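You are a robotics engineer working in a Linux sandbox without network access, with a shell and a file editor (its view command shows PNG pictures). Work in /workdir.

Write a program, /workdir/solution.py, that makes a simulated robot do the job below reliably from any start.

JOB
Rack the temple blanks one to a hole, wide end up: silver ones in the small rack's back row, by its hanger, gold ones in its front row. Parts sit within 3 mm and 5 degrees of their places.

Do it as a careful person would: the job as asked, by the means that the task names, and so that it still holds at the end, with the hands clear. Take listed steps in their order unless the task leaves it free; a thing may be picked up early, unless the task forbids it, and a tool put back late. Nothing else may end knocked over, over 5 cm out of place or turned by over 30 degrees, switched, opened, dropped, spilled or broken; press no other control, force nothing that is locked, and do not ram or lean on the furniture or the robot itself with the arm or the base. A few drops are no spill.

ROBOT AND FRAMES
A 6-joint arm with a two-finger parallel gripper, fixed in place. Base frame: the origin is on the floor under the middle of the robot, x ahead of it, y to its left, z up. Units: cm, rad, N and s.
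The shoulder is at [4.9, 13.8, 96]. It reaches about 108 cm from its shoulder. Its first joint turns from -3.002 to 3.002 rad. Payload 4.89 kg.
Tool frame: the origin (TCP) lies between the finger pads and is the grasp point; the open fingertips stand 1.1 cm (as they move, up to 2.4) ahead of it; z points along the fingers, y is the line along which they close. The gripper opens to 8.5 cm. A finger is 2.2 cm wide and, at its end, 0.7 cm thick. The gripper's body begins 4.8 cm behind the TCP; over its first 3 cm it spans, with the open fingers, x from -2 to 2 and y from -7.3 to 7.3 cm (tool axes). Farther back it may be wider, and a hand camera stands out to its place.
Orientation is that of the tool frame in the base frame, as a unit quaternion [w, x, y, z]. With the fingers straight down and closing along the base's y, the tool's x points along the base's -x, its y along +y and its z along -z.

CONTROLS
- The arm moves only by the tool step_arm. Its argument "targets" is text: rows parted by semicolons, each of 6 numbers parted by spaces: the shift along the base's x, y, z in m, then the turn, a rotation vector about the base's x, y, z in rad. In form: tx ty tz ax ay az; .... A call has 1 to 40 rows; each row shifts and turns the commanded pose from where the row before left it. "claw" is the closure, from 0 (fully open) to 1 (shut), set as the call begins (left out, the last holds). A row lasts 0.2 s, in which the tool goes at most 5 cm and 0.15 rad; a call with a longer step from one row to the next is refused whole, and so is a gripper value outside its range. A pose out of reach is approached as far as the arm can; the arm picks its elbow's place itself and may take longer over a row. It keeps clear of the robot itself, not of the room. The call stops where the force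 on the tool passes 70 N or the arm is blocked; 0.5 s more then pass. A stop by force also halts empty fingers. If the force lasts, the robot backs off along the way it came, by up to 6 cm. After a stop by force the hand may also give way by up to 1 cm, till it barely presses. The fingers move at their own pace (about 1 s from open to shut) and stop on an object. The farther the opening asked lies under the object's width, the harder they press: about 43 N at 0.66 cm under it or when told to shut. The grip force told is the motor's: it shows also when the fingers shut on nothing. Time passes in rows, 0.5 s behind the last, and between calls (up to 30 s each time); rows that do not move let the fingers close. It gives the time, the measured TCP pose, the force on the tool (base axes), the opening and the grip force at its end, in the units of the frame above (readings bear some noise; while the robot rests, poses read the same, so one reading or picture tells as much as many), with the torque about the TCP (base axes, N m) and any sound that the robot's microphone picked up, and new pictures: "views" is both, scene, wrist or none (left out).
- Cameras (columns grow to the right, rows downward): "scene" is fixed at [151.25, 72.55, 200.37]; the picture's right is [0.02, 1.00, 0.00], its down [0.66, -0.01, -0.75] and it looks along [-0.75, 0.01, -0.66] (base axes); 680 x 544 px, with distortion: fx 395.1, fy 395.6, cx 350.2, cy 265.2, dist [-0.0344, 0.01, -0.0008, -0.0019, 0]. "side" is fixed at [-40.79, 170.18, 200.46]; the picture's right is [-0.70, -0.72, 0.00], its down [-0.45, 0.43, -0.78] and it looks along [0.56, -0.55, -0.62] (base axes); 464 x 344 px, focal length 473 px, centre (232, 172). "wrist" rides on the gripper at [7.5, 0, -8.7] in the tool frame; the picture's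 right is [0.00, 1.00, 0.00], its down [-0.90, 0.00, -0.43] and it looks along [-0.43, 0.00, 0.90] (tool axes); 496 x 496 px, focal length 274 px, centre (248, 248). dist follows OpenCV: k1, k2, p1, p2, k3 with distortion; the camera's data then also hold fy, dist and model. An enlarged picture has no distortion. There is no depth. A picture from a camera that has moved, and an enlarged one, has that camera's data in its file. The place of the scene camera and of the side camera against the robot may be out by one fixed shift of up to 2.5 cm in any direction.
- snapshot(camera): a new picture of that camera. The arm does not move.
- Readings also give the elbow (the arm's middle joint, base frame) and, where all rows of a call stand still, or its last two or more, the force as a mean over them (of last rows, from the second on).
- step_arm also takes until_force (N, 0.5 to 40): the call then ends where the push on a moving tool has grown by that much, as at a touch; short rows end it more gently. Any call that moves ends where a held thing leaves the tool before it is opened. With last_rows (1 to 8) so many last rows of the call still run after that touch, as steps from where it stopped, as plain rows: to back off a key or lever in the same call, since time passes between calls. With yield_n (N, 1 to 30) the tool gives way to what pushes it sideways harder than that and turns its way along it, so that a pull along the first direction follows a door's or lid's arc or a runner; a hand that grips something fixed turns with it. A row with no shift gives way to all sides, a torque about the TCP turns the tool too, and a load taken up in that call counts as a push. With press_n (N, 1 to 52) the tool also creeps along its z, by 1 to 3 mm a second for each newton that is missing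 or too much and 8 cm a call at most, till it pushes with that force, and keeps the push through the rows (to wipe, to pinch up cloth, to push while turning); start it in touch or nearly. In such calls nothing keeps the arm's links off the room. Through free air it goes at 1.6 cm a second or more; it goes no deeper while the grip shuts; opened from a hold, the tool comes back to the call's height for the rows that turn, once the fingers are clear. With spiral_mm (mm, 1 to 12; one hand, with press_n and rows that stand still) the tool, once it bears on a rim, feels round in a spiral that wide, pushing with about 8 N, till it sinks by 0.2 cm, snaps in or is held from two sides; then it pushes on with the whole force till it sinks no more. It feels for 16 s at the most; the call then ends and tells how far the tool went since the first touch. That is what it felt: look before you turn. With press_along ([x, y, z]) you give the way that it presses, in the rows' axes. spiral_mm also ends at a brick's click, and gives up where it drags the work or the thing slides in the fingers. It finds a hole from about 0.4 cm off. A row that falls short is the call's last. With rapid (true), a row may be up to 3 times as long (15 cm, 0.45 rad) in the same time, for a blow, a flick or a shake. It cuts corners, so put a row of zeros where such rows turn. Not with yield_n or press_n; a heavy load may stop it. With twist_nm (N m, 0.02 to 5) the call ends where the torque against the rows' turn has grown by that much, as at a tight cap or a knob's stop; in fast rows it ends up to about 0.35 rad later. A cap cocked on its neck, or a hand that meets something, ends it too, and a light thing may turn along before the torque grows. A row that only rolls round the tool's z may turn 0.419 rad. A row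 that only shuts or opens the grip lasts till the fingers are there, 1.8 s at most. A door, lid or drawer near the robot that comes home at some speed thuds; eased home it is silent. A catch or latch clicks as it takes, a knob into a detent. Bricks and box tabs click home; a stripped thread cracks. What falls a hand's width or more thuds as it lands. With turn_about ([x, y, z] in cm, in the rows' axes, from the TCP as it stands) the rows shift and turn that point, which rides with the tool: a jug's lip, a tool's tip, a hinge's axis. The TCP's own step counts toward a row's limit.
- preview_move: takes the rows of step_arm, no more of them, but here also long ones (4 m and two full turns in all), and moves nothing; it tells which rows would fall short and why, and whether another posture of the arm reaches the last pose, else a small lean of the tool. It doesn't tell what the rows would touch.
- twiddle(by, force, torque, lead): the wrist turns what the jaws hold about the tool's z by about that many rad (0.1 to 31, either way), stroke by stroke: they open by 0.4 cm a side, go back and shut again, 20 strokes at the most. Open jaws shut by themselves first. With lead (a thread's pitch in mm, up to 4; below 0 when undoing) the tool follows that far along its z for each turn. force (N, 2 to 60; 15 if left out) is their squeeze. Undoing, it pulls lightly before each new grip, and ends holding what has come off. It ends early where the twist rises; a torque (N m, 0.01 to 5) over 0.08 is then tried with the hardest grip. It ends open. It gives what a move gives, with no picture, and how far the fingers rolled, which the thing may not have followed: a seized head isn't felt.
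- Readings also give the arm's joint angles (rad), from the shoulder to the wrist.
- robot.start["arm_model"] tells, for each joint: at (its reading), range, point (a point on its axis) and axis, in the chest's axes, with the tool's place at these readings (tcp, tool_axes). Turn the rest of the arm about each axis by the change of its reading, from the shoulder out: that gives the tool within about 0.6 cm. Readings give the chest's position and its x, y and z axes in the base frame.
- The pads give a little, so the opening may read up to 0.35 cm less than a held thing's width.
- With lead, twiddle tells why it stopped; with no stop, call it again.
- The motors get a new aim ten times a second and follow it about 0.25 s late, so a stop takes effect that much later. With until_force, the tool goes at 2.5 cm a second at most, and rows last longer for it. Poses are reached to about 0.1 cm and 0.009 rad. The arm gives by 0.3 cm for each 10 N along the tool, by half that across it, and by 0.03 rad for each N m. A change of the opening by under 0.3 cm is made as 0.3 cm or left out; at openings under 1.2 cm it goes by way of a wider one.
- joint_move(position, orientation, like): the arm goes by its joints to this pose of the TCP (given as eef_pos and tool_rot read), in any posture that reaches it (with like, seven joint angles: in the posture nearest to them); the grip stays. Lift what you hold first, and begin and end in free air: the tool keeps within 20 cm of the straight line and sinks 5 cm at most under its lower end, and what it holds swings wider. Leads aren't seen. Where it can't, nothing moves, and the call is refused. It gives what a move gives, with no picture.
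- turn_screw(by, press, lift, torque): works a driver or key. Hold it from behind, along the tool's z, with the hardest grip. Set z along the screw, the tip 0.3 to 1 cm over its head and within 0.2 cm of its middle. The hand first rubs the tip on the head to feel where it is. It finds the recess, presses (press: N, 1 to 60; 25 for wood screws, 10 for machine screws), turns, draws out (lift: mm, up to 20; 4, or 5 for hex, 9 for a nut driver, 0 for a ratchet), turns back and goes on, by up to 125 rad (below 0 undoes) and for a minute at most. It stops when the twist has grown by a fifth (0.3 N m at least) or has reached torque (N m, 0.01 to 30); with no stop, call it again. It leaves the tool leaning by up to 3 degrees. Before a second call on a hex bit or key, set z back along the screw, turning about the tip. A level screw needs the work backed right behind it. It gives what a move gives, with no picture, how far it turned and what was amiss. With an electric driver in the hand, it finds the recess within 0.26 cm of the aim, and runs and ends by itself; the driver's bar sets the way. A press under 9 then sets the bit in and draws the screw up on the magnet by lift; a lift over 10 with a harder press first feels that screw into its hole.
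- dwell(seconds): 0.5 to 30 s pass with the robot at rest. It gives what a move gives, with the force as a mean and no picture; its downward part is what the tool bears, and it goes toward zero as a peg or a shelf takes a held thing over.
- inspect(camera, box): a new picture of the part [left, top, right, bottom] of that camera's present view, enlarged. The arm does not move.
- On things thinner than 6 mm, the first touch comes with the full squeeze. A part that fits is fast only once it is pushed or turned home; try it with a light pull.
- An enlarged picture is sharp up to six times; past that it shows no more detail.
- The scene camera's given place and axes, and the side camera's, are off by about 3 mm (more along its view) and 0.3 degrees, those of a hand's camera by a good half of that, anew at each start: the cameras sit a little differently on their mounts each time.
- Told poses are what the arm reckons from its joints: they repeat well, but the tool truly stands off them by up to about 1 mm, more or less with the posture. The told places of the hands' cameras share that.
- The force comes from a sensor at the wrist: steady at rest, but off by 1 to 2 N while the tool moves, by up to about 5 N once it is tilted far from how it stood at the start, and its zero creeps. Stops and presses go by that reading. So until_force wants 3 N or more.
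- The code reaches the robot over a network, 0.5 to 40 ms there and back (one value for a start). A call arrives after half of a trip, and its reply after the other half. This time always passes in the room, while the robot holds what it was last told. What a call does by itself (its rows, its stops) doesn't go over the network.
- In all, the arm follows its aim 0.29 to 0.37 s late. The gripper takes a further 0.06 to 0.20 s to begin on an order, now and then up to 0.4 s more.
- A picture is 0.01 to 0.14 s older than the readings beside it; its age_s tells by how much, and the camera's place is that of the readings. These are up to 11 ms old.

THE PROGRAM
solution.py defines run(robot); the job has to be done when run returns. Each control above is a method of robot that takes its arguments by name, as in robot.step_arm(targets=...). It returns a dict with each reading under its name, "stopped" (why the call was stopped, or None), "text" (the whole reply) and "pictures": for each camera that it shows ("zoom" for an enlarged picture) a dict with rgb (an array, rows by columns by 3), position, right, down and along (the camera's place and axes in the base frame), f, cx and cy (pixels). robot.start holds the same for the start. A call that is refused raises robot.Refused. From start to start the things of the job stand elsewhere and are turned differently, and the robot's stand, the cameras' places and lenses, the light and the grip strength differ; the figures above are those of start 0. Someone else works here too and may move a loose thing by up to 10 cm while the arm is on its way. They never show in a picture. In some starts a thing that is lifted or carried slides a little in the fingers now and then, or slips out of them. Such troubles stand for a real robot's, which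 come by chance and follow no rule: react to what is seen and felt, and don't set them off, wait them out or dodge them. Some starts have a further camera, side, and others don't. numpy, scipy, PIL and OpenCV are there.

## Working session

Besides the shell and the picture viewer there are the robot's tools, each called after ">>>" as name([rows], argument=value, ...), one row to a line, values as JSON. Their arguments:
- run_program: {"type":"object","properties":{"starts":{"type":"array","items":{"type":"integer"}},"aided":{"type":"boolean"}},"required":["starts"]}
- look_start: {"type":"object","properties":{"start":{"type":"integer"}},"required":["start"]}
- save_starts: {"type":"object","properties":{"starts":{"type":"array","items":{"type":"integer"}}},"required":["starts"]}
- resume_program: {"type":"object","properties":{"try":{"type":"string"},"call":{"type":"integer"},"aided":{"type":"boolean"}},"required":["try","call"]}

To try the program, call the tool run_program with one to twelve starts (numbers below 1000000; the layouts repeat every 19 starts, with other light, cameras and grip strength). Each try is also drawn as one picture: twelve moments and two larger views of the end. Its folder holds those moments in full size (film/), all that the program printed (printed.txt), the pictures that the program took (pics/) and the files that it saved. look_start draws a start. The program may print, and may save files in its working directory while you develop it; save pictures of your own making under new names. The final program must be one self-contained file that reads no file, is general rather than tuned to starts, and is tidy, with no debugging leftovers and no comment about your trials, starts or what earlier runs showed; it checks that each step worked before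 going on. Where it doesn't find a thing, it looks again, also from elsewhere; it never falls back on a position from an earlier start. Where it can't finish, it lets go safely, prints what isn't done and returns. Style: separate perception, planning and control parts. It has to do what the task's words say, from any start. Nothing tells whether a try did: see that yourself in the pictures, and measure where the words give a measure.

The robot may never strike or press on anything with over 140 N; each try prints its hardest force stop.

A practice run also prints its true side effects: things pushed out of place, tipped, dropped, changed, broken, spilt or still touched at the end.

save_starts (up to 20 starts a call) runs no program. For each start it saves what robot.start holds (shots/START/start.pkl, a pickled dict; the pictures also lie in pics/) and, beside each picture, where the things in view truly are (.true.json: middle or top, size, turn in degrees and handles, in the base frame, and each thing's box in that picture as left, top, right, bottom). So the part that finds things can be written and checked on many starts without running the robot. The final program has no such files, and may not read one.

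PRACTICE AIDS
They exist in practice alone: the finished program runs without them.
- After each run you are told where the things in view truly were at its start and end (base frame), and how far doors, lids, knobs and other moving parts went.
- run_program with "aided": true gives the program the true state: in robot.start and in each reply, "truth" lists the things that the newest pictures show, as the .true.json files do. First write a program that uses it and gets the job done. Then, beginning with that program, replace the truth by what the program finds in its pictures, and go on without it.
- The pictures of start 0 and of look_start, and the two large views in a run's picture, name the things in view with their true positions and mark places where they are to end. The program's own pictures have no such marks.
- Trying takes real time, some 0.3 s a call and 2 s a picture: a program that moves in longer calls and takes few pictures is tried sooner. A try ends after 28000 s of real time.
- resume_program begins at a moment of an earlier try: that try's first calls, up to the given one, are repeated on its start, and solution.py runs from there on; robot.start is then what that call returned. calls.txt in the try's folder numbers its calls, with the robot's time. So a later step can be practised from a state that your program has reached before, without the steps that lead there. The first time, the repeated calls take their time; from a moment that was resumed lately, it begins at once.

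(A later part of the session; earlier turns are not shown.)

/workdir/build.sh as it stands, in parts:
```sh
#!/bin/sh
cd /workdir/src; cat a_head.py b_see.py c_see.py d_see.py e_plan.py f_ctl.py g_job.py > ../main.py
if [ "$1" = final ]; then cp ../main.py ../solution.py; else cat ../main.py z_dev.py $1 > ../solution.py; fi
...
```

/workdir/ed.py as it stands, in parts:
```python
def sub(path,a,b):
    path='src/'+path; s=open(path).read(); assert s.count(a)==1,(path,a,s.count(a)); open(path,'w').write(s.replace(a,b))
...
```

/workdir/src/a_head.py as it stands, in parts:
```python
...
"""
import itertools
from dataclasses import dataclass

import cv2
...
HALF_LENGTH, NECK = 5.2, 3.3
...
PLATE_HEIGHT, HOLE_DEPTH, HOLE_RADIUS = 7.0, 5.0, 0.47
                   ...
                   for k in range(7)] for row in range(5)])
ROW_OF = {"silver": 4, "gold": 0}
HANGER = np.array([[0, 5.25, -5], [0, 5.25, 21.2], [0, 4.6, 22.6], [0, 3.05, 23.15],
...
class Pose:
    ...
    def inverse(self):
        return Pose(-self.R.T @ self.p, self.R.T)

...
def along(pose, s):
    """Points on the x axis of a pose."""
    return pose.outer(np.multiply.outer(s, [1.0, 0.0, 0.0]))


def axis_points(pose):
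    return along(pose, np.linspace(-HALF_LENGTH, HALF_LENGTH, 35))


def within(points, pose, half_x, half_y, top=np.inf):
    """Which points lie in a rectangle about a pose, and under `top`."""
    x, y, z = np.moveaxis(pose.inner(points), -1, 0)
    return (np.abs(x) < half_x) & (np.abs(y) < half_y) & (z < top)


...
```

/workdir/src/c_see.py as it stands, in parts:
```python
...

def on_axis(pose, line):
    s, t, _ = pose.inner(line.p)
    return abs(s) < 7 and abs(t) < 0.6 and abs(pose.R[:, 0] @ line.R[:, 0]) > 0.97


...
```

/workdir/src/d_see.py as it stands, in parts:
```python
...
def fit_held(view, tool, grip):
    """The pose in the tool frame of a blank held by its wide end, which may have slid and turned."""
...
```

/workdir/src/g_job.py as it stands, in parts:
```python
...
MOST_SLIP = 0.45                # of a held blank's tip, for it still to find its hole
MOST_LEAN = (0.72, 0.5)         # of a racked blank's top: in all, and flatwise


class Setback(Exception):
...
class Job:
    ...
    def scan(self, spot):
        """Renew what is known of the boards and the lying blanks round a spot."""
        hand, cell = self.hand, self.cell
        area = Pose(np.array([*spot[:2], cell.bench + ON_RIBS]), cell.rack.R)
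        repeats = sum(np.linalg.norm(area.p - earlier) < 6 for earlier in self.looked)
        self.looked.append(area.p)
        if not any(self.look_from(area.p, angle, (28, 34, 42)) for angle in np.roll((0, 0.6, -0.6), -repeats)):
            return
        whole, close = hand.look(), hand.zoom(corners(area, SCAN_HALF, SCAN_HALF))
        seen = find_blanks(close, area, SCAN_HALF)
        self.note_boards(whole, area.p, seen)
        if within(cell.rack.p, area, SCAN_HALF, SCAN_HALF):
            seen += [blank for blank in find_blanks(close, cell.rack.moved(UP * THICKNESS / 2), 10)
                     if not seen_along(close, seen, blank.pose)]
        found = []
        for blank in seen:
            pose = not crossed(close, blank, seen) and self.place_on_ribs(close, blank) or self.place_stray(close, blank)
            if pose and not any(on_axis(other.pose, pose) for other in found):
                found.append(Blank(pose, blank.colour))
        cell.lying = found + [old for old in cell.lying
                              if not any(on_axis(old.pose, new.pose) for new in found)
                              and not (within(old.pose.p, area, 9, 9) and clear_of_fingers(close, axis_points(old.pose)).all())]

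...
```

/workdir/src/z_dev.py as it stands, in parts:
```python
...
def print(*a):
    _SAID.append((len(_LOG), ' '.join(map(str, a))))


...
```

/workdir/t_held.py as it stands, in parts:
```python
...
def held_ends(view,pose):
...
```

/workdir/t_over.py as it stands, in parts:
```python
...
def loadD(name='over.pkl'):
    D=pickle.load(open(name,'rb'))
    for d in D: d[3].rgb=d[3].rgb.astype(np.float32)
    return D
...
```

```bash
cd /workdir; cat src/z_dev.py; cat ed.py; cat t_plan.py; cat t_st.py; cat slip.py; cat lg.py; ls; ls runs
```

```text
# ---- development hooks ----
import json as _json, time as _time, traceback as _tb, sys as _sys
np.set_printoptions(precision=2, suppress=True, linewidth=220)
_LOG, _SAID = [], []


class _Spy:
    def __init__(self, robot):
        self._r, self.start, self.Refused, self.n = robot, robot.start, robot.Refused, 0
        self.last = None

    def __getattr__(self, name):
        fn = getattr(self._r, name)

        def call(**kw):
            r = fn(**kw)
            self.n += 1
            f, who = _sys._getframe(1), []
            while f and len(who) < 8:
                who.append(f.f_code.co_name); f = f.f_back
            who = [w for w in who if w not in ('run_rows', 'follow', 'line', 'do', 'run', '_run', '<genexpr>')][:3]
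            job = _JOB[0] if _JOB else None
            e = dict(n=self.n, call=name, who=who, kw={k: v for k, v in kw.items() if k != 'targets'},
                     **{k: r.get(k) for k in ('time', 'eef_pos', 'tool_rot', 'contact_force', 'width', 'gripper_force', 'joint angles', 'stopped', 'truth')})
            if name == 'step_arm': e['text'] = r['text'][:600]
            if job:
                e['offset'] = job.hand.offset.tolist()
                if job.grip is not None: e['grip'] = [job.grip.p.tolist(), job.grip.R.tolist()]
                if job.cell.rack is not None: e['rack'] = [job.cell.rack.p.tolist(), job.cell.rack.R.tolist()]
                e['filled'] = [[*k, v] for k, v in job.cell.filled.items()]
                if name != 'step_arm': e['lying'] = [[b.colour, b.pose.p.tolist(), b.pose.R[:, 0].tolist()] for b in job.cell.lying]; e['boards'] = [[b.p.tolist(), b.R.tolist()] for b in job.cell.boards]
            _LOG.append(e)
            return r
        return call


_JOB = []
_init = Job.__init__


def _spy_init(self, robot):
    _init(self, robot); _JOB.append(self)


Job.__init__ = _spy_init
_run = run
_print = print


def print(*a):
    _SAID.append((len(_LOG), ' '.join(map(str, a))))


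def run(robot):
    t0 = _time.time()
    spy = _Spy(robot)
    try:
        _run(spy)
    except Exception:
        _print(_tb.format_exc()[-700:])
    finally:
        _json.dump(dict(start={k: robot.start.get(k) for k in ('truth', 'arm_model', 'chest position', 'chest axes')}, log=_LOG, said=_SAID), open('log.json', 'w'))
        groups = {}
        for n, text in _SAID:
            if 'is full' not in text: groups.setdefault(text.replace('Setback: ', '').replace('a blank ', ''), []).append(n)
        _print('; '.join(f'{k} x{len(v)} {v[:3]}' for k, v in groups.items()), 'real', round(_time.time() - t0))
def sub(path,a,b):
    path='src/'+path; s=open(path).read(); assert s.count(a)==1,(path,a,s.count(a)); open(path,'w').write(s.replace(a,b))
def between(path,a,b,new):
    path='src/'+path; s=open(path).read(); assert s.count(a)==1,(path,a,s.count(a)); i=s.index(a); j=s.index(b,i) if b else len(s); open(path,'w').write(s[:i]+new+s[j:])
import glob,sys,pickle,json,time
from main import *
np.set_printoptions(precision=2,suppress=True,linewidth=200)
def truth(s):
    T={}
    for cam in ('scene','side','wrist'):
        t=json.load(open(f'shots/{s}/pics/000_{cam}.true.json'))
        t=t if isinstance(t,list) else t.get('things',t)
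        for x in t:
            if 'centre' in x: T[(x['name'],tuple(x['centre']))]=x
    return list(T.values())
def world(s):
    st=pickle.load(open(f'shots/{s}/start.pkl','rb')); T=truth(s); cell=Cell()
    cell.lying=[Blank(flat_pose(x['centre'],np.radians(x['yaw']+90)),x['name'].split()[0]) for x in T if 'temple blank' in x['name']]
    R=turn(UP*np.radians(-45)); cell.lying.sort(key=lambda b:b.pose.p@R[:,0])
    for g in (cell.lying[:7],cell.lying[7:]):
        p=np.mean([b.pose.p for b in g],0); a=azimuth(np.mean([b.pose.R[:,0] for b in g],0))
        cell.boards.append(flat_pose([*(p-0.25*heading(a))[:2],76],a-np.pi/2))
    p=np.mean([b.p for b in cell.boards],0)+5*R[:,1]
    for f in glob.glob('runs/*/log.json'):
        if int(f.split('start')[1].split('/')[0])%19==s:
            r=[e['rack'] for e in json.load(open(f))['log'] if 'rack' in e]
            if r: p=np.array(r[0][0]); break
    cell.rack=Pose(np.array([*p[:2],83.]),R)
    return st,cell,Planner(Arm(st),cell)
if __name__=='__main__':
  for s in map(int,sys.argv[1:]):
    st,cell,pl=world(s); out=''; t0=time.time(); q=np.array(st['joint angles'])[JOINTS]; n0=len(cell.lying); onr=sum(cell.on_ribs(b.pose) for b in cell.lying); expo=[]
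    def go(goal,op,grip=None):
        global q,out
        way=goal and pl.route(q,goal,op,grip)
        if not way: out+='!'; 
        elif grip:
            P=np.array([(p@grip).p for l in way for p in l]); expo.append([within(P,cell.rack,8,5).sum()*2,cell.rack.inner(P)[:,1].min()])
        if goal: q=pl.arm.solve(goal)
    for b in cell.boards:
        for a in (0,0.6,-0.6): out+='.' if pl.viewpoint(b.p+2*UP,turn(UP*a)@cell.rack.R[:,1],1.5,(28,34,42)) else 'v'
    for colour,row in ROW_OF.items():
        for k in range(6,-1,-1):
            slot=(row,k); rk=pl.rackings(slot); out+=' '
            for it in range(2):
                bl=sorted((b for b in cell.lying if b.colour==colour),key=lambda b:np.linalg.norm(b.pose.p))
                d=next(((b,w) for b in bl if (w:=pl.direct(b.pose,rk,b))),None)
                if d: break
                d2=next(((b,w) for b in bl if (w:=pl.staging(b,rk))),None)
                if not d2: out+='X'; break
                b,(take,place)=d2; out+='s'+('h' if take.shallow else '')+('r' if take.roll else '')
                go(take.tool(b.pose).moved(UP*ABOVE),1.5); cell.lying.remove(b); go((place@take.grip.inverse()).moved(UP*ABOVE),0.4,take.grip); cell.lying.append(Blank(place,colour))
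            if d:
                b,w=d; go(Take(w.grip).tool(b.pose).moved(UP*ABOVE),1.5); cell.lying.remove(b); go(pl.hover(w),0.76,w.grip)
                seat=pl.seat(slot,w.swing); cell.filled[slot]=w.swing; q=pl.arm.solve((seat@w.grip.inverse()).moved(seat.R[:,2]*4+UP),q)
                up=pl.upright(slot,w.swing); out+=str(len(rk))
                if q is None: out+='Q'; q=pl.arm.solve(pl.hover(w))
                go(pl.viewpoint(along(up,2.0),-up.R[:,2],1.35,(15,18),(1.1,0.9,1.4)),1.35)
    print(s,n0,onr,out,round(time.time()-t0),np.mean(expo,0),np.min(expo,0)[1].round(),flush=True)
from dv import *
import pickle
def gather(pat):
    S=[]
    for p in sorted(glob.glob(f'runs/{pat}*')):
        run=os.path.basename(p); P,log=pics(run)
        for n in P:
            e=log[n-1]
            if e['who'][:2]==['zoom','check_row']:
                v=view(P,log,n); cell=Cell(); cell.rack=refind_rack(v,Pose(*map(np.array,e['rack'])))
                if cell.rack is None: print('no rack',run,n); continue
                pl=Planner(None,cell); v.rgb=v.rgb.astype(np.uint8); items=[]
                for r,k,sw in e['filled']:
                    if r!=e['filled'][-1][0]: continue
                    up=pl.upright((r,k),sw); t=min(blanks(e),key=lambda t:np.linalg.norm(t['centre']-up.p))
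                    items.append((k,up,up.inner(t['centre']),t['tilt']))
                S.append((run[-2:],n,r,v,items))
    return S
if __name__=='__main__':
    S=gather(sys.argv[1]); pickle.dump(S,open('st%s.pkl'%sys.argv[1],'wb')); last=None
    for run,n,r,v,items in S:
        if run!=last: print('\n',run,end=': ')
        last=run; k,up,o,t=items[-1]; print(f'{o[1]:+.2f}/{o[2]:+.2f}/{t}',end=' ')
    ims=[S[i][3].rgb for i in (3,6,10,13,30,45)]; save(ims,3)
from lg import *
for p in sorted(sum([glob.glob(f'runs/{r}*') for r in sys.argv[1:]],[])):
    run=os.path.basename(p); d,J=L(run); log=J['log']; prev=None; n=0; out=[]
    for i,e in enumerate(log):
        if 'grip' not in e: prev=None; continue
        if not e['eef_pos'] or e['who'][0]=='open_to' or not blanks(e): continue
        T=tool(e)
        if prev is None: g=Pose(*map(np.array,e['grip']))
        G=T@g; t=min(blanks(e),key=lambda t:np.linalg.norm(t['centre']-G.p))
        o=G.inner(t['centre']); n+=prev is None
        ref=np.zeros(3) if prev is None else prev
        unseen=np.linalg.norm(o)>6 and e['width']>0.3
        if e['width']<0.3: out.append(f"DROP {e['n']} {e['who'][0]}/{e['who'][1]}")
        elif not unseen and np.linalg.norm(o-ref)>0.36: out.append(f"{e['n']} {e['who'][0]}/{e['who'][1]} {o.round(1)}")
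        if not unseen: prev=o
        elif prev is None: prev=np.zeros(3)
    print(run[1:3],run[-2:],'holds',n,'; '.join(out))
import sys,json,glob,os
from main import *
from dev import load
np.set_printoptions(precision=2,suppress=True,linewidth=220)
def L(run):
    d=glob.glob(f'runs/{run}*')[0] if '_' not in run else f'runs/{run}'
    f=glob.glob(d+'/**/log.json',recursive=True)[0]
    return d,json.load(open(f))
def tool(e):
    w,x,y,z=e['tool_rot']; return Pose(np.array(e['eef_pos']),Rotation.from_quat([x,y,z,w]).as_matrix())
def blanks(e): return [t for t in e.get('truth') or [] if 'temple blank' in t['name']]
def show(run,a=0,b=9999):
    d,J=L(run)
    for e in J['log']:
        if not a<=e['n']<=b: continue
        s=f"{e['n']} {e['call'][:4]} {'/'.join(e['who'][:2])}"
        if e['eef_pos']:
            s+=f" t{e['time']} {np.array(e['eef_pos'])} F{e['contact_force']} w{e['width']} {(e['stopped'] or '')[:60]}"
            if 'grip' in e and blanks(e):
                T=tool(e); c=T.outer(e['grip'][0]); t=min(blanks(e),key=lambda t:np.linalg.norm(t['centre']-c))
                G=T.R@np.array(e['grip'][1])
                s+=f" held {G.T@(t['centre']-c)} tilt {t['tilt']}/{np.degrees(np.arccos(abs(G[2,0]))):.0f}"
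        print(s)
if __name__=='__main__': show(sys.argv[1],*map(int,sys.argv[2:]))
build.sh
calib.py
calib2.py
col.pkl
dev.py
drops.py
dv.py
ed.py
fp.pkl
fp2.pkl
hov.pkl
hov.py
ins.py
kin.py
lg.py
main.py
mont.py
old
ov.py
over.pkl
p1.txt
p2.txt
pair.pkl
pics
pl.py
rel.py
runs
sh.py
shots
slip.py
solution.py
src
st011.pkl
start0
t2.py
t3.py
t_b.py
t_cal.py
t_cf.py
t_col.py
t_fp.py
t_fp2.py
t_fp3.py
t_fp4.py
t_h2.py
t_held.py
t_lu.py
t_o2.py
t_o3.py
t_o4.py
t_o5.py
t_ov.py
t_over.py
t_plan.py
t_see.py
t_st.py
t_st2.py
t_st3.py
t_st4.py
t_tr.py
tmp
tmp.png
002_start1
003_start0
004_start7
005_start7
006_start1
006_start13
006_start15
006_start17
006_start2
006_start9
007_start20
007_start7
008_start21
008_start22
008_start25
008_start26
008_start28
008_start29
008_start31
008_start32
008_start33
008_start34
008_start35
008_start37
009_start26
009_start33
009_start35
010_start33
010_start35
011_start19
011_start23
011_start24
011_start26
011_start27
011_start28
011_start29
011_start30
011_start31
011_start32
011_start34
011_start37
```

```bash
cd /workdir; cat old/src_011/g_job.py | sed -n 150,330p
```

```text
            raise Setback("a blank is not where it was")
        self.cell.lying.append(Blank(pose, "gold" if metal_of(view, pose) == "gold" else blank.colour))
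        return self.cell.lying[-1]

    def pick(self, planned, take):
        hand, planner = self.hand, self.planner
        self.travel(take.tool(planned.pose).moved(UP * ABOVE))
        blank = self.confirm(planned)
        goal = take.tool(blank.pose)
        if blank.colour != planned.colour or not np.allclose(goal.R, hand.pose.R, atol=0.2):
            raise Setback("a blank is not as it seemed")
        if np.linalg.norm(blank.pose.p - planned.pose.p) > 0.4:
            if not planner.fits(goal, blank):
                raise Setback("a blank is not where it was")
            hand.line(goal.moved(UP * 2.5))
        if hand.lower(goal, beyond=0.3 * take.shallow, short=0.15 if take.shallow else 0.25):
            if not take.shallow:
                hand.settle(goal, [[0, 0, TIPS_SHUT]], 0.2)
            hand.open_to(0)
        if not hand.holds() or hand.width > HEAD_WIDTH + 0.15:
            hand.open_to(NARROW)
            hand.rise(ABOVE)
            planner.failed.append(goal)
            self.doubts.append(blank.pose.p)
            raise Setback("a blank could not be gripped")
        self.cell.lying.remove(blank)
        self.held, self.grip = blank, centred(hand.pose.inverse() @ rolled(blank.pose, take.roll))
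        hand.rise(ABOVE)
        self.check_hold()

    def lay(self, place):
        hand = self.hand
        goal = place @ self.grip.inverse()
        self.travel(goal.moved(UP * ABOVE))
        arrived = hand.lower(goal, beyond=0.05, short=0.3)
        self.check_hold()
        pose = hand.pose @ self.grip
        hand.open_to(NARROW)
        if arrived:
            self.cell.lying.append(Blank(flat_pose([*pose.p[:2], place.p[2]], azimuth(pose.R[:, 0])), self.held.colour))
        else:
            self.doubts.append(place.p)
        self.held = self.grip = None
        hand.rise(ABOVE)

    def put_down(self):
        """Lay the blank in the hand on a board, or else where it came from."""
        slot = self.next_slot(self.held.colour)
        places = self.planner.places(self.planner.rackings(slot), self.held) if slot else []
        self.lay(self.planner.place_for(self.grip, places, None) or self.held.pose)

    def check_grip(self, view, tolerance):
        """The held blank's pose in the tool frame as the view shows it, if it has barely slipped."""
        grip = fit_held(view, self.hand.pose, self.grip)
        slip = np.linalg.norm(along(grip, -HALF_LENGTH) - along(self.grip, -HALF_LENGTH))
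        if slip > tolerance:
            self.grip = grip if slip < 6 else self.grip
            raise Setback("a blank has turned in the fingers")
        return grip

    def set_down(self, seat):
        """Lower the held blank onto the floor of its hole, again if it doesn't lean as it should."""
        hand = self.hand
        goal = seat @ self.grip.inverse()
        for attempt in range(4):
            if attempt:
                hand.rise(0.6)
            if not hand.lower(goal, beyond=0.6):
                self.check_hold()
                hand.line(goal.moved(UP * (HOLE_DEPTH + HOVER)))
                raise Setback("a blank did not go into its hole")
            tip, top = seat.inner(along(hand.pose @ self.grip, [-HALF_LENGTH, HALF_LENGTH]))
            if abs(tip[1]) < 0.09 and abs(top[1]) < 0.15 and abs(tip[2]) < 0.12 and abs(top[2] - tip[2]) < 0.15:
                return

    def insert(self, racking):
        hand, planner = self.hand, self.planner
        self.travel(planner.hover(racking))
        view = hand.look()
        self.update_rack(view)
        self.check_grip(view, 1.5)
        colour = metal_of(view, hand.pose @ self.grip)
        if colour not in (None, self.held.colour):
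            self.held = Blank(self.held.pose, colour)
            raise Setback("a blank is not as it seemed")
        seat = planner.seat(racking.slot, racking.swing)
        over = seat.moved(UP * (HOLE_DEPTH + 0.7))
        hand.line(over @ self.grip.inverse())
        self.check_hold()
        self.grip = self.check_grip(hand.zoom(corners(hand.pose @ self.grip, 7, 1)), 0.45)
        hand.settle(over @ self.grip.inverse(), along(self.grip, [-HALF_LENGTH, HALF_LENGTH]), 0.1)
        self.set_down(seat)
        self.check_hold()
        hand.open_to(RELEASE)
        self.held = self.grip = None
        self.cell.filled[racking.slot] = racking.swing
        hand.line(hand.pose.moved(seat.R[:, 2] * 4 + UP), step=1.0)

    def check_row(self, slot):
        cell, planner = self.cell, self.planner
        upright = planner.upright(slot, cell.filled[slot])
        self.travel(planner.viewpoint(along(upright, 2.0), -upright.R[:, 2], self.hand.width, (15, 18), (1.1, 0.9, 1.4)))
        view = self.hand.zoom(np.vstack([corners(cell.rack, 6, 3.5), corners(cell.rack.moved(UP * 6), 6, 3.5)]))
        self.update_rack(view)
        return view

    # ---- the order of work ----

    def next_slot(self, colour):
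        slots = [(ROW_OF[colour], place) for place in reversed(range(HOLES.shape[1]))]
        return next((slot for slot in slots if slot not in self.cell.filled), None)

    def work_on(self, colour, slot):
        """Rack a blank, or lay one ready for it. False if none of the colour can be taken."""
        cell, planner = self.cell, self.planner
        blanks = sorted((b for b in cell.lying if b.colour == colour), key=lambda b: np.linalg.norm(b.pose.p))
        blanks = [blank for blank in blanks if not cell.covered(blank)] or blanks
        rackings = planner.rackings(slot) if blanks else []
        for blank in blanks:
            racking = planner.direct(blank.pose, rackings, blank)
            if racking:
                self.pick(blank, Take(racking.grip))
                self.insert(racking)
                planner.failed.clear()
                self.check_row(slot)
                return True
        for blank in blanks:
            staging = rackings and planner.staging(blank, rackings)
            if staging:
                take, place = staging
                self.pick(blank, take)
                self.lay(place)
                return True
        return False

    def step(self):
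        """Do the next thing. False if there is nothing left that can be done."""
        if self.held:
            self.put_down()
        elif not self.rack_known:
            self.locate_rack()
        elif self.doubts:
            self.scan(self.doubts.pop(0))
        else:
            slots = {colour: self.next_slot(colour) for colour in ROW_OF}
            return any(self.work_on(colour, slot) or self.search_on() for colour, slot in slots.items() if slot)
        return True

    def let_go(self):
        """Put what is still held on whatever is under it, and draw the hand clear."""
        hand = self.hand
        if hand.holds():
            hand.lower(hand.pose.moved(UP * (self.cell.bench - hand.pose.p[2])))
            hand.open_to(NARROW)
            hand.rise(ABOVE)

    def report(self):
        for colour, row in ROW_OF.items():
            empty = sum((row, place) not in self.cell.filled for place in range(HOLES.shape[1]))
            print(f"Not done: {empty} holes of the {colour} row are empty." if empty else f"The {colour} row is full.")

    def do(self):
        setbacks = 0
        for _ in range(MOST_STEPS):
            try:
                if setbacks >= MOST_SETBACKS or not self.step():
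                    break
            except (Setback, self.robot.Refused) as setback:
                setbacks += 1
                print(f"Setback: {setback}.")
        self.let_go()
        self.report()


def run(robot):
    Job(robot).do()
```

```bash
cd /workdir; cat dv.py; echo ----; cat t_o5.py; echo ---; cat t_h2.py; echo ---; cat t_col.py; echo; cat t_over.py; ls -lt *.py *.pkl | head -20
```

```text
from lg import *
from PIL import Image
def pics(run):
    "call number -> View of the program's pictures"
    d,J=L(run); log=J['log']
    files=sorted(f for f in glob.glob(d+'/pics/*.json') if '/000_' not in f and 'true' not in f)
    calls=[e for e in log if e['call'] in ('snapshot','inspect')]
    return {e['n']:f[:-5] for e,f in zip(calls,files)},log
def view(P,log,n): return View(load(P[n]),np.array(log[-1]['offset']))
def last_pose(log,n):
    return next(tool(e) for e in log[n-1::-1] if e['eef_pos'])
def save(ims,cols,name='tmp.png'):
    ims=[np.asarray(i).clip(0,255).astype(np.uint8) for i in ims]; h=max(i.shape[0] for i in ims); w=max(i.shape[1] for i in ims)
    o=np.zeros((h*((len(ims)+cols-1)//cols),w*cols,3),np.uint8)
    for k,i in enumerate(ims): o[k//cols*h:k//cols*h+i.shape[0],k%cols*w:k%cols*w+i.shape[1]]=i
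    Image.fromarray(o).save(name)
----
from t_o3 import *
def jumps2(im):
    shade=gaussian_filter1d(np.log(cv2.blur(im.astype(np.float32),(1,3))[9:16]+40),2.5,axis=1)
    jump=np.pad(np.linalg.norm(shade[:,12:]-shade[:,:-12],axis=2),((0,0),(6,6)))
    return jump[(jump[:,(s<2.5)&(s>-4.4)]**2).sum(1).argmin()]
d=np.array([first(jumps2(x[3][0]),0.15) for x in D]); R=np.array([x[0] for x in D]); O=np.array([x[4] for x in D])
for r in sorted(set(R)):
    m=R==r; print(r,m.sum(),np.percentile(d[m],[0,25,50,75,100]),np.median(O[m],0))
print([(x[:3],round(v,2),x[4].round(1).tolist()) for x,v in zip(D,d) if v>0.28])
---
from t_held import *
ims=[]
for i,(run,n,v,T,g,t) in enumerate(D):
    if (run[-2:],n) in (('22',39),('25',43),('26',30),('28',42),('32',56),('33',44),('34',41),('35',54),('21',111),('35',91),('37',31),('22',200),('31',79),('34',105)) and run[2]=='8':
        G=T@g
        im=v.colours(plane_grid(Pose(G.outer([-4.5,0,0]),G.R@turn(UP*np.pi/2)),1.1,2.2,40)).copy()
        im[int((2.2+0.7)*40),:12]=(255,0,0)
        ims.append(im)
save(ims,13)
---
from dv import *
import pickle
D=[]
for p in sorted(glob.glob('runs/00[78]*')):
    run=os.path.basename(p); P,log=pics(run)
    for n in P:
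        e=log[n-1]
        if not (('pick' in e['who'][1] and n%2) or e['who'][:2]==['zoom','scan_board']): continue
        v=view(P,log,n)
        for t in blanks(e):
            if t['tilt']<85: continue
            for sg in (0,):
                pose=flat_pose(t['centre'],np.radians(t['yaw']+90))
                if not clear_of_fingers(v,pose.outer([[-5,0,0],[5,0,0]])).all(): continue
                pose=fit_blank([v],match_blank(v,pose),0.15)
                if pose is None: continue
                pts=np.array([[[s,y,0.15] for s in np.linspace(-4.6,4.8,40)] for y in (-0.1,0,0.1)])
                D.append((run,n,t['name'][0],v.colours(pose.outer(pts)).reshape(-1,3)))
pickle.dump(D,open('col.pkl','wb')); print(len(D))

from dv import *
import pickle
def gather(pat,name):
    D=[]
    for p in sorted(glob.glob(f'runs/{pat}*')):
        run=os.path.basename(p); P,log=pics(run); seen={}
        for n in P:
            e=log[n-1]
            if e['who'][:2]==['zoom','insert']:
                k=len(e['filled']); seen[k]=seen.get(k,0)+1
                if seen[k]>3: continue
                v=view(P,log,n); v.rgb=v.rgb.astype(np.uint8); T=last_pose(log,n); g=Pose(*map(np.array,e['grip'])); G=T@g
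                B=blanks(e); t=min(B,key=lambda t:np.linalg.norm(t['centre']-G.p))
                D.append((run[-2:],n,k,v,T,g,G.inner(t['centre']),t['tilt']))
    pickle.dump(D,open(name,'wb'))
def loadD(name='over.pkl'):
    D=pickle.load(open(name,'rb'))
    for d in D: d[3].rgb=d[3].rgb.astype(np.float32)
    return D
if __name__=='__main__':
    gather('011','over.pkl'); D=loadD(); print(len(D))
    R=np.array([held_ends(v,T@g) for _,_,_,v,T,g,_,_ in D])+[5.2,-5.2]
    print(np.percentile(R,[5,25,50,75,95],axis=0).T)
    ims=[]
    for i in np.random.RandomState(0).permutation(len(D))[:14]:
        run,n,k,v,T,g,o,tilt=D[i]; G=T@g
        im=v.colours(plane_grid(Pose(G.p,G.R@turn(UP*np.pi/2)),1.0,7,40)).copy()
        for s,c in ((-5.2,(255,0,0)),(5.2,(255,0,0)),(R[i,0]-5.2,(0,255,0)),(R[i,1]+5.2,(0,255,0))):
            im[int((7-s)*40),slice(0,14) if c[0] else slice(-14,None)]=c
        ims.append(im)
    save(ims,14)
-rw-r--r-- 1 agent agent       684 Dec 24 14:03 t_st4.py
-rw-r--r-- 1 agent agent     70536 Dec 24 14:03 solution.py
-rw-r--r-- 1 agent agent     67951 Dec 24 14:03 main.py
-rw-r--r-- 1 agent agent       649 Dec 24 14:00 t_st2.py
-rw-r--r-- 1 agent agent       479 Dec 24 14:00 t_st3.py
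-rw-r--r-- 1 agent agent      1199 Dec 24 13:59 t_cf.py
-rw-r--r-- 1 agent agent      1553 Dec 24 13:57 t_fp.py
-rw-r--r-- 1 agent agent       733 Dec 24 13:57 t_tr.py
-rw-r--r-- 1 agent agent       937 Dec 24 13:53 t_lu.py
-rw-r--r-- 1 agent agent       911 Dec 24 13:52 t_fp4.py
-rw-r--r-- 1 agent agent       909 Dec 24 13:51 t_fp3.py
-rw-r--r-- 1 agent agent       983 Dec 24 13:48 drops.py
-rw-r--r-- 1 agent agent  82757503 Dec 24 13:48 fp2.pkl
-rw-r--r-- 1 agent agent       545 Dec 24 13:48 t_fp2.py
-rw-r--r-- 1 agent agent     70241 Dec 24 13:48 fp.pkl
-rw-r--r-- 1 agent agent       306 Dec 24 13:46 sh.py
-rw-r--r-- 1 agent agent       579 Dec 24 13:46 t_o5.py
-rw-r--r-- 1 agent agent       967 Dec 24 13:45 slip.py
-rw-r--r-- 1 agent agent  56182446 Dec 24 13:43 st011.pkl
-rw-r--r-- 1 agent agent      1175 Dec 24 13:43 t_st.py
```

```bash
cd /workdir; python - <<'E'
from ed import *
sub('a_head.py','import itertools\n','import itertools\nfrom collections import Counter\n')
sub('a_head.py','ROW_OF =','STANDING = 2 * HALF_LENGTH - HOLE_DEPTH     # the height of a racked blank\'s top over the plate\nROW_OF =')
sub('g_job.py','MOST_LEAN = (0.72, 0.5)         # of a racked blank\'s top: in all, and flatwise\n',
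'MOST_LEAN = (0.72, 0.5)         # of a racked blank\'s top: in all, and flatwise\nLIKELY_TOP, SURE_TOP = 0.8, 0.9     # scores of find_top\n')
sub('c_see.py','def on_axis(pose, line):','''def crossed(blank, blanks):
    """Whether another of the blanks touches or crosses this one, seen from above."""
    return any(within(axis_points(other.pose), blank.pose, HALF_LENGTH + 0.3, 0.8).any()
               for other in blanks if other is not blank)


def on_axis(pose, line):''')
sub('g_job.py','crossed(close, blank, seen)','crossed(blank, seen)')
E
./build.sh; cat t_held.py; cat > t_sl.py <<'E'
from t_over import *
D=loadD(); S=[]
for run,n,k,v,T,g,o,tilt in D:
    G=fit_held(v,T,g); s=along(g.inverse()@G,-HALF_LENGTH)+[HALF_LENGTH,0,0]; e=np.subtract(held_ends(v,T@g),[-5.2,5.2])
    S.append([*s,*e])
S=np.array(S); print(np.percentile(S,[0,2,10,50,90,98,100],axis=0))
for d,s in zip(D,S):
    if abs(s[2])>0.35: print(d[:3],s,d[6])
E
python t_sl.py
```

```text
from hov import *
import pickle
if not os.path.exists('hov.pkl') or len(sys.argv)>1:
    D=[]
    for pat in sys.argv[1:] or ('008*','009*','010*'):
        for run,n,v,T,g,log in hovers(pat):
            G=T@g
            e=next((x for x in log[n-1:n+1] if blanks(x)),None)
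            t=min(blanks(log[n-1]),key=lambda t:np.linalg.norm(t['centre']-G.p)) if blanks(log[n-1]) else None
            v.rgb=v.rgb.astype(np.uint8)
            D.append((run,n,v,T,g,None if t is None else (G.inner(t['centre']),t['tilt']-np.degrees(np.arccos(abs(G.R[2,0]))))))
    pickle.dump(D,open('hov.pkl','wb'))
D=pickle.load(open('hov.pkl','rb'))
for d in D: d[2].rgb=d[2].rgb.astype(np.float32)
def held_ends(view,pose):
    step=0.02
    s=np.arange(-7.5,6.5,step)
    def shade(*ys):
        strip=np.array([[[x,y,0.0] for x in s] for y in ys])
        return gaussian_filter1d(np.log(view.colours(pose.outer(strip)).mean(0)+40),0.04/step,axis=0)
    inside,left,right=shade(-0.08,0,0.08),shade(-0.42,-0.36),shade(0.36,0.42)
    jump=np.linalg.norm(np.roll(inside,5,0)-np.roll(inside,-5,0),axis=1); jump[:5]=jump[-5:]=0
    stands_out=np.minimum(*(np.linalg.norm(inside-side,axis=1) for side in (left,right)))
    drift=np.linalg.norm(np.roll(inside,5,0)-np.roll(inside,-5,0),axis=1)
    shaft=s<2.5
    ev=(np.minimum(stands_out/0.25,1)-0.5-A*np.clip(jump/0.25-0.6,0,2))*shaft
    cum=np.cumsum(ev[::-1])[::-1]*step
    score=np.roll(cum,-8)+B*np.minimum(jump,0.8)
    score[~shaft]=-9; score[:8]=-9
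    k=score.argmax(); k=k-6+jump[k-6:k+7].argmax()
    hd=np.where(s>4.2,jump,0).argmax()
    return s[k]+5.2,s[hd]-5.2,jump[k],jump[hd]
if __name__=='__main__':
  for A,B in ((0,1),(1,1),(2,1),(2,0.5),(3,1)):
    R=np.array([held_ends(v,T@g) for run,n,v,T,g,t in D])
    d=R[:,0]-R[:,1]; bad=np.flatnonzero(np.abs(d-np.median(d))>0.2)
    print(A,B,len(D),np.median(R,0),'mad',1.48*np.median(abs(R-np.median(R,0)),0),1.48*np.median(abs(d-np.median(d))),len(bad))
    if (A,B)==(2,1):
      for i in bad: print('  ',D[i][0][2:3],D[i][0][-2:],D[i][1],R[i],D[i][5] and (D[i][5][0].round(1),round(D[i][5][1])))
[[-0.1   0.   -1.45 -0.62 -0.1 ]
 [-0.08  0.   -0.85 -0.52 -0.07]
 [-0.02  0.   -0.38 -0.42 -0.02]
 [ 0.07  0.    0.05  0.12  0.08]
 [ 0.16  0.    0.98  0.41  0.16]
 [ 0.21  0.    1.18  0.67  0.2 ]
 [ 0.27  0.    1.38  1.06  0.26]]
('19', 94, 2) [-0.01  0.   -0.36  0.3   0.  ] [0.08 0.03 0.05]
('19', 323, 5) [ 0.18  0.    1.09 -0.44  0.14] [ 0.1  -0.08  0.02]
('19', 374, 6) [ 0.2   0.    1.27 -0.52  0.14] [ 0.16 -0.02  0.18]
('19', 387, 6) [ 0.13  0.    1.01 -0.42  0.1 ] [0.16 0.02 0.08]
('19', 400, 6) [ 0.13  0.    0.98 -0.4   0.1 ] [ 0.17 -0.07  0.05]
('19', 486, 8) [ 0.2   0.   -0.67  0.68  0.2 ] [ 0.2  -0.07  0.15]
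('19', 510, 9) [ 0.11  0.   -0.44  0.46  0.12] [ 0.06 -0.03  0.12]
('23', 58, 1) [ 0.05  0.   -0.8   0.6   0.04] [-0.04  0.01  0.08]
('23', 204, 5) [ 0.09  0.    0.82 -0.34  0.08] [-0.03 -0.01  0.04]
('23', 359, 6) [ 0.03  0.    0.8  -0.38  0.02] [-0.05  0.04  0.17]
('23', 372, 6) [ 0.07  0.    0.98 -0.48  0.04] [-0.08 -0.04  0.12]
('23', 588, 8) [ 0.09  0.   -1.18  0.84  0.04] [-0.03 -0.03  0.06]
('23', 699, 12) [ 0.11  0.    0.37 -0.02  0.12] [-0.08 -0.01  0.25]
('26', 44, 0) [ 0.08  0.    0.87 -0.4   0.06] [ 0.15 -0.06 -0.18]
('26', 85, 1) [ 0.09  0.   -0.85  0.68  0.08] [ 0.08 -0.09  0.01]
('26', 114, 3) [ 0.05  0.   -0.85  0.64  0.04] [ 0.1  -0.04  0.06]
('26', 298, 4) [ 0.13  0.    1.04 -0.46  0.1 ] [ 0.11 -0.06  0.08]
('26', 311, 4) [ 0.06  0.    0.89 -0.42  0.04] [ 0.03  0.01 -0.09]
('26', 324, 4) [ 0.14  0.    1.09 -0.48  0.1 ] [ 0.09 -0.05  0.06]
('27', 109, 1) [-0.01  0.    0.83 -0.46 -0.02] [-0.15 -0.01  0.08]
('27', 135, 1) [-0.07  0.   -1.01  0.62 -0.1 ] [-0.22  0.06 -0.04]
('28', 121, 3) [ 0.09  0.    1.03 -0.46  0.06] [-0.02 -0.    0.05]
('28', 134, 3) [ 0.12  0.    0.92 -0.36  0.1 ] [ 0.04 -0.04  0.03]
('28', 461, 4) [ 0.05  0.    1.19 -0.62  0.  ] [-0.   -0.01  0.  ]
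('29', 59, 1) [ 0.16  0.   -0.69  0.66  0.16] [0.06 0.03 0.11]
('29', 528, 5) [ 0.05  0.    0.76 -0.34  0.04] [ 0.05 -0.04  0.17]
('29', 554, 5) [ 0.09  0.    1.05 -0.5   0.06] [-0.02  0.04  0.16]
('30', 28, 0) [ 0.22  0.    1.1  -0.38  0.18] [0.11 0.04 0.08]
('30', 65, 1) [ 0.27  0.    1.25 -0.44  0.22] [ 0.2  -0.    0.17]
('30', 78, 1) [ 0.17  0.    1.01 -0.38  0.14] [0.19 0.02 0.06]
('30', 91, 1) [ 0.22  0.    1.14 -0.42  0.18] [0.17 0.01 0.06]
('30', 141, 2) [ 0.2   0.    1.08 -0.4   0.16] [0.22 0.04 0.16]
('31', 75, 2) [ 0.    0.   -0.68  0.46  0.  ] [-0.19  0.    0.1 ]
('31', 102, 3) [ 0.06  0.    0.88 -0.44  0.04] [-0.1  -0.04  0.12]
('31', 115, 3) [ 0.05  0.    0.8  -0.38  0.04] [-0.01 -0.08  0.11]
('31', 555, 4) [ 0.17  0.    1.38 -0.56  0.1 ] [-0.04 -0.02  0.18]
('31', 568, 4) [ 0.15  0.    1.16 -0.44  0.1 ] [-0.02  0.02  0.07]
('32', 19, 0) [ 0.02  0.   -0.59  0.46  0.02] [-0.11  0.02 -0.13]
('32', 32, 0) [ 0.09  0.   -0.5   0.48  0.1 ] [ 0.05  0.04 -0.12]
('32', 118, 1) [ 0.07  0.   -0.82  0.64  0.06] [ 0.01 -0.    0.12]
('32', 161, 2) [ 0.18  0.   -1.45  1.06  0.1 ] [0.06 0.05 0.03]
('32', 229, 3) [ 0.12  0.    1.14 -0.42  0.08] [0.04 0.06 0.19]
('32', 242, 3) [ 0.11  0.   -0.77  0.58  0.1 ] [0.07 0.03 0.03]
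('32', 268, 4) [ 0.09  0.   -0.43  0.4   0.1 ] [ 0.07  0.01 -0.14]
('32', 281, 4) [ 0.03  0.    0.98 -0.52  0.  ] [-0.04  0.04  0.17]
('32', 550, 5) [-0.09  0.   -0.45  0.28 -0.08] [-0.1   0.05 -0.15]
('34', 74, 2) [ 0.04  0.    0.87 -0.42  0.02] [ 0.22 -0.01  0.06]
('34', 103, 4) [ 0.01  0.    0.83 -0.42  0.  ] [0.16 0.02 0.03]
('34', 116, 4) [-0.02  0.   -0.62  0.44 -0.02] [ 0.15 -0.04 -0.1 ]
('34', 318, 5) [-0.08  0.    0.89 -0.56 -0.1 ] [ 0.11 -0.    0.07]
('34', 331, 5) [-0.03  0.   -0.37  0.28 -0.02] [0.16 0.01 0.07]
('34', 344, 5) [ 0.03  0.    0.83 -0.4   0.02] [ 0.26 -0.04 -0.01]
```

```bash
cd /workdir; cat t_o3.py; echo; cat t_o4.py; python t_o5.py 2>&1 | tail -15 | cut -c1-600
```

```text
from dv import *
import pickle
if not os.path.exists('pair.pkl'):
    D=[]
    for p in sorted(glob.glob('runs/011*')):
        run=os.path.basename(p); P,log=pics(run); seen={}
        for n in P:
            e=log[n-1]
            if e['who'][:2]==['zoom','insert']:
                k=len(e['filled']); seen[k]=seen.get(k,0)+1
                if seen[k]>5: continue
                g=Pose(*map(np.array,e['grip'])); s=np.arange(6.5,-7,-0.02); out=[]
                for m in (n-2,n):
                    G=last_pose(log,m)@g
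                    out.append(view(P,log,m).colours(G.outer([[[x,t,0.0] for x in s] for t in np.arange(-0.6,0.61,0.05)])).astype(np.uint8))
                t=min(blanks(e),key=lambda t:np.linalg.norm(t['centre']-G.p))
                D.append((run[-2:],n,k,out,G.inner(t['centre'])))
    pickle.dump(D,open('pair.pkl','wb'))
D=pickle.load(open('pair.pkl','rb')); s=np.arange(6.5,-7,-0.02)
def jumps(im):
    shade=gaussian_filter1d(np.log(im[10:15].mean(0)+40),2.5,axis=0)
    return np.pad(np.linalg.norm(shade[12:]-shade[:-12],axis=1),6)
def first(jump,F):
    k=np.flatnonzero((s<2.5)&(jump>F)); k=k[0] if len(k) else len(s)-20
    while jump[k+1]>jump[k]: k+=1
    return s[k]+5.2-(s[np.where(s>4.2,jump,0).argmax()]-5.2)
if __name__=='__main__':
  J=[[jumps(im) for im in d[3]] for d in D]
  for name,f,Fs in (('hover',lambda j:j[0],(0.13,0.18,0.24,0.3)),('geo',lambda j:np.sqrt(j[0]*j[1]),(0.1,0.13,0.16,0.2))):
    for F in Fs:
        d=np.array([first(f(j),F) for j in J]); print(name,F,len(d),np.percentile(d,[1,5,25,50,75,95,99]),(d>0.28).sum(),(d<-0.14).sum())
  d=np.array([first(np.sqrt(j[0]*j[1]),0.15) for j in J]); ims=[]
  for i in np.flatnonzero((d>0.25)|(d<-0.14))[:24]:
    print(D[i][:3],d[i].round(2),D[i][4].round(1),end=' | ')
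    im=np.concatenate([np.transpose(x[:,470:],(1,0,2)) for x in D[i][3]],1).astype(float)*1.7
    im[115,:4]=(255,0,0); ims.append(cv2.resize(im,(100,205)))
  save(ims,12)

from t_o3 import *
def jumps2(im):
    shade=gaussian_filter1d(np.log(cv2.blur(im.astype(np.float32),(1,3))[9:16]+40),2.5,axis=1)
    jump=np.pad(np.linalg.norm(shade[:,12:]-shade[:,:-12],axis=2),((0,0),(6,6)))
    return jump[(jump[:,(s<2.5)&(s>-4.4)]**2).sum(1).argmin()]
J=[jumps2(d[3][0]) for d in D]
for F in (0.13,0.16,0.2,0.24):
    d=np.array([first(j,F) for j in J]); print(F,np.percentile(d,[1,5,25,50,75,95,99]),(d>0.28).sum(),(d>0.6).sum(),(d<-0.14).sum())
19 27 [-0.1   0.03  0.08  0.12  0.22] [ 0.12 -0.03  0.07]
23 25 [-0.38 -0.08 -0.02  0.04  0.1 ] [-0.06 -0.01  0.13]
24 7 [-0.02  0.01  0.08  0.08  0.28] [0.1  0.03 0.07]
26 16 [-0.18  0.02  0.05  0.09  0.18] [ 0.12 -0.05  0.06]
27 14 [-0.16 -0.03  0.01  0.06  0.12] [-0.09  0.03  0.03]
28 15 [-0.2   0.01  0.08  0.15  0.3 ] [ 0.02 -0.    0.04]
29 20 [-0.32 -0.09  0.02  0.08  0.18] [0.03 0.01 0.17]
30 28 [-0.06  0.08  0.12  0.21  0.3 ] [0.14 0.03 0.09]
31 16 [-0.18 -0.02  0.02  0.05  0.1 ] [-0.05 -0.    0.11]
32 26 [-0.42  0.04  0.15  0.22  0.62] [0.03 0.04 0.03]
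34 21 [0.   0.1  0.14 0.2  0.32] [ 0.21 -0.01  0.03]
37 10 [-0.04  0.1   0.11  0.16  0.24] [ 0.02 -0.    0.07]
[(('24', 100, 2), np.float64(0.28), [-0.0, -0.0, -0.0]), (('28', 93, 2), np.float64(0.3), [0.0, 0.0, 0.0]), (('30', 41, 0), np.float64(0.28), [0.1, 0.1, 0.0]), (('30', 91, 1), np.float64(0.3), [0.2, 0.0, 0.1]), (('32', 19, 0), np.float64(0.34), [-0.1, 0.0, -0.1]), (('32', 32, 0), np.float64(0.28), [0.1, 0.0, -0.1]), (('32', 550, 5), np.float64(0.32), [-0.1, 0.1, -0.2]), (('32', 602, 5), np.float64(0.62), [-0.2, 0.0, -0.5]), (('34', 116, 4), np.float64(0.32), [0.1, -0.0, -0.1])]
```

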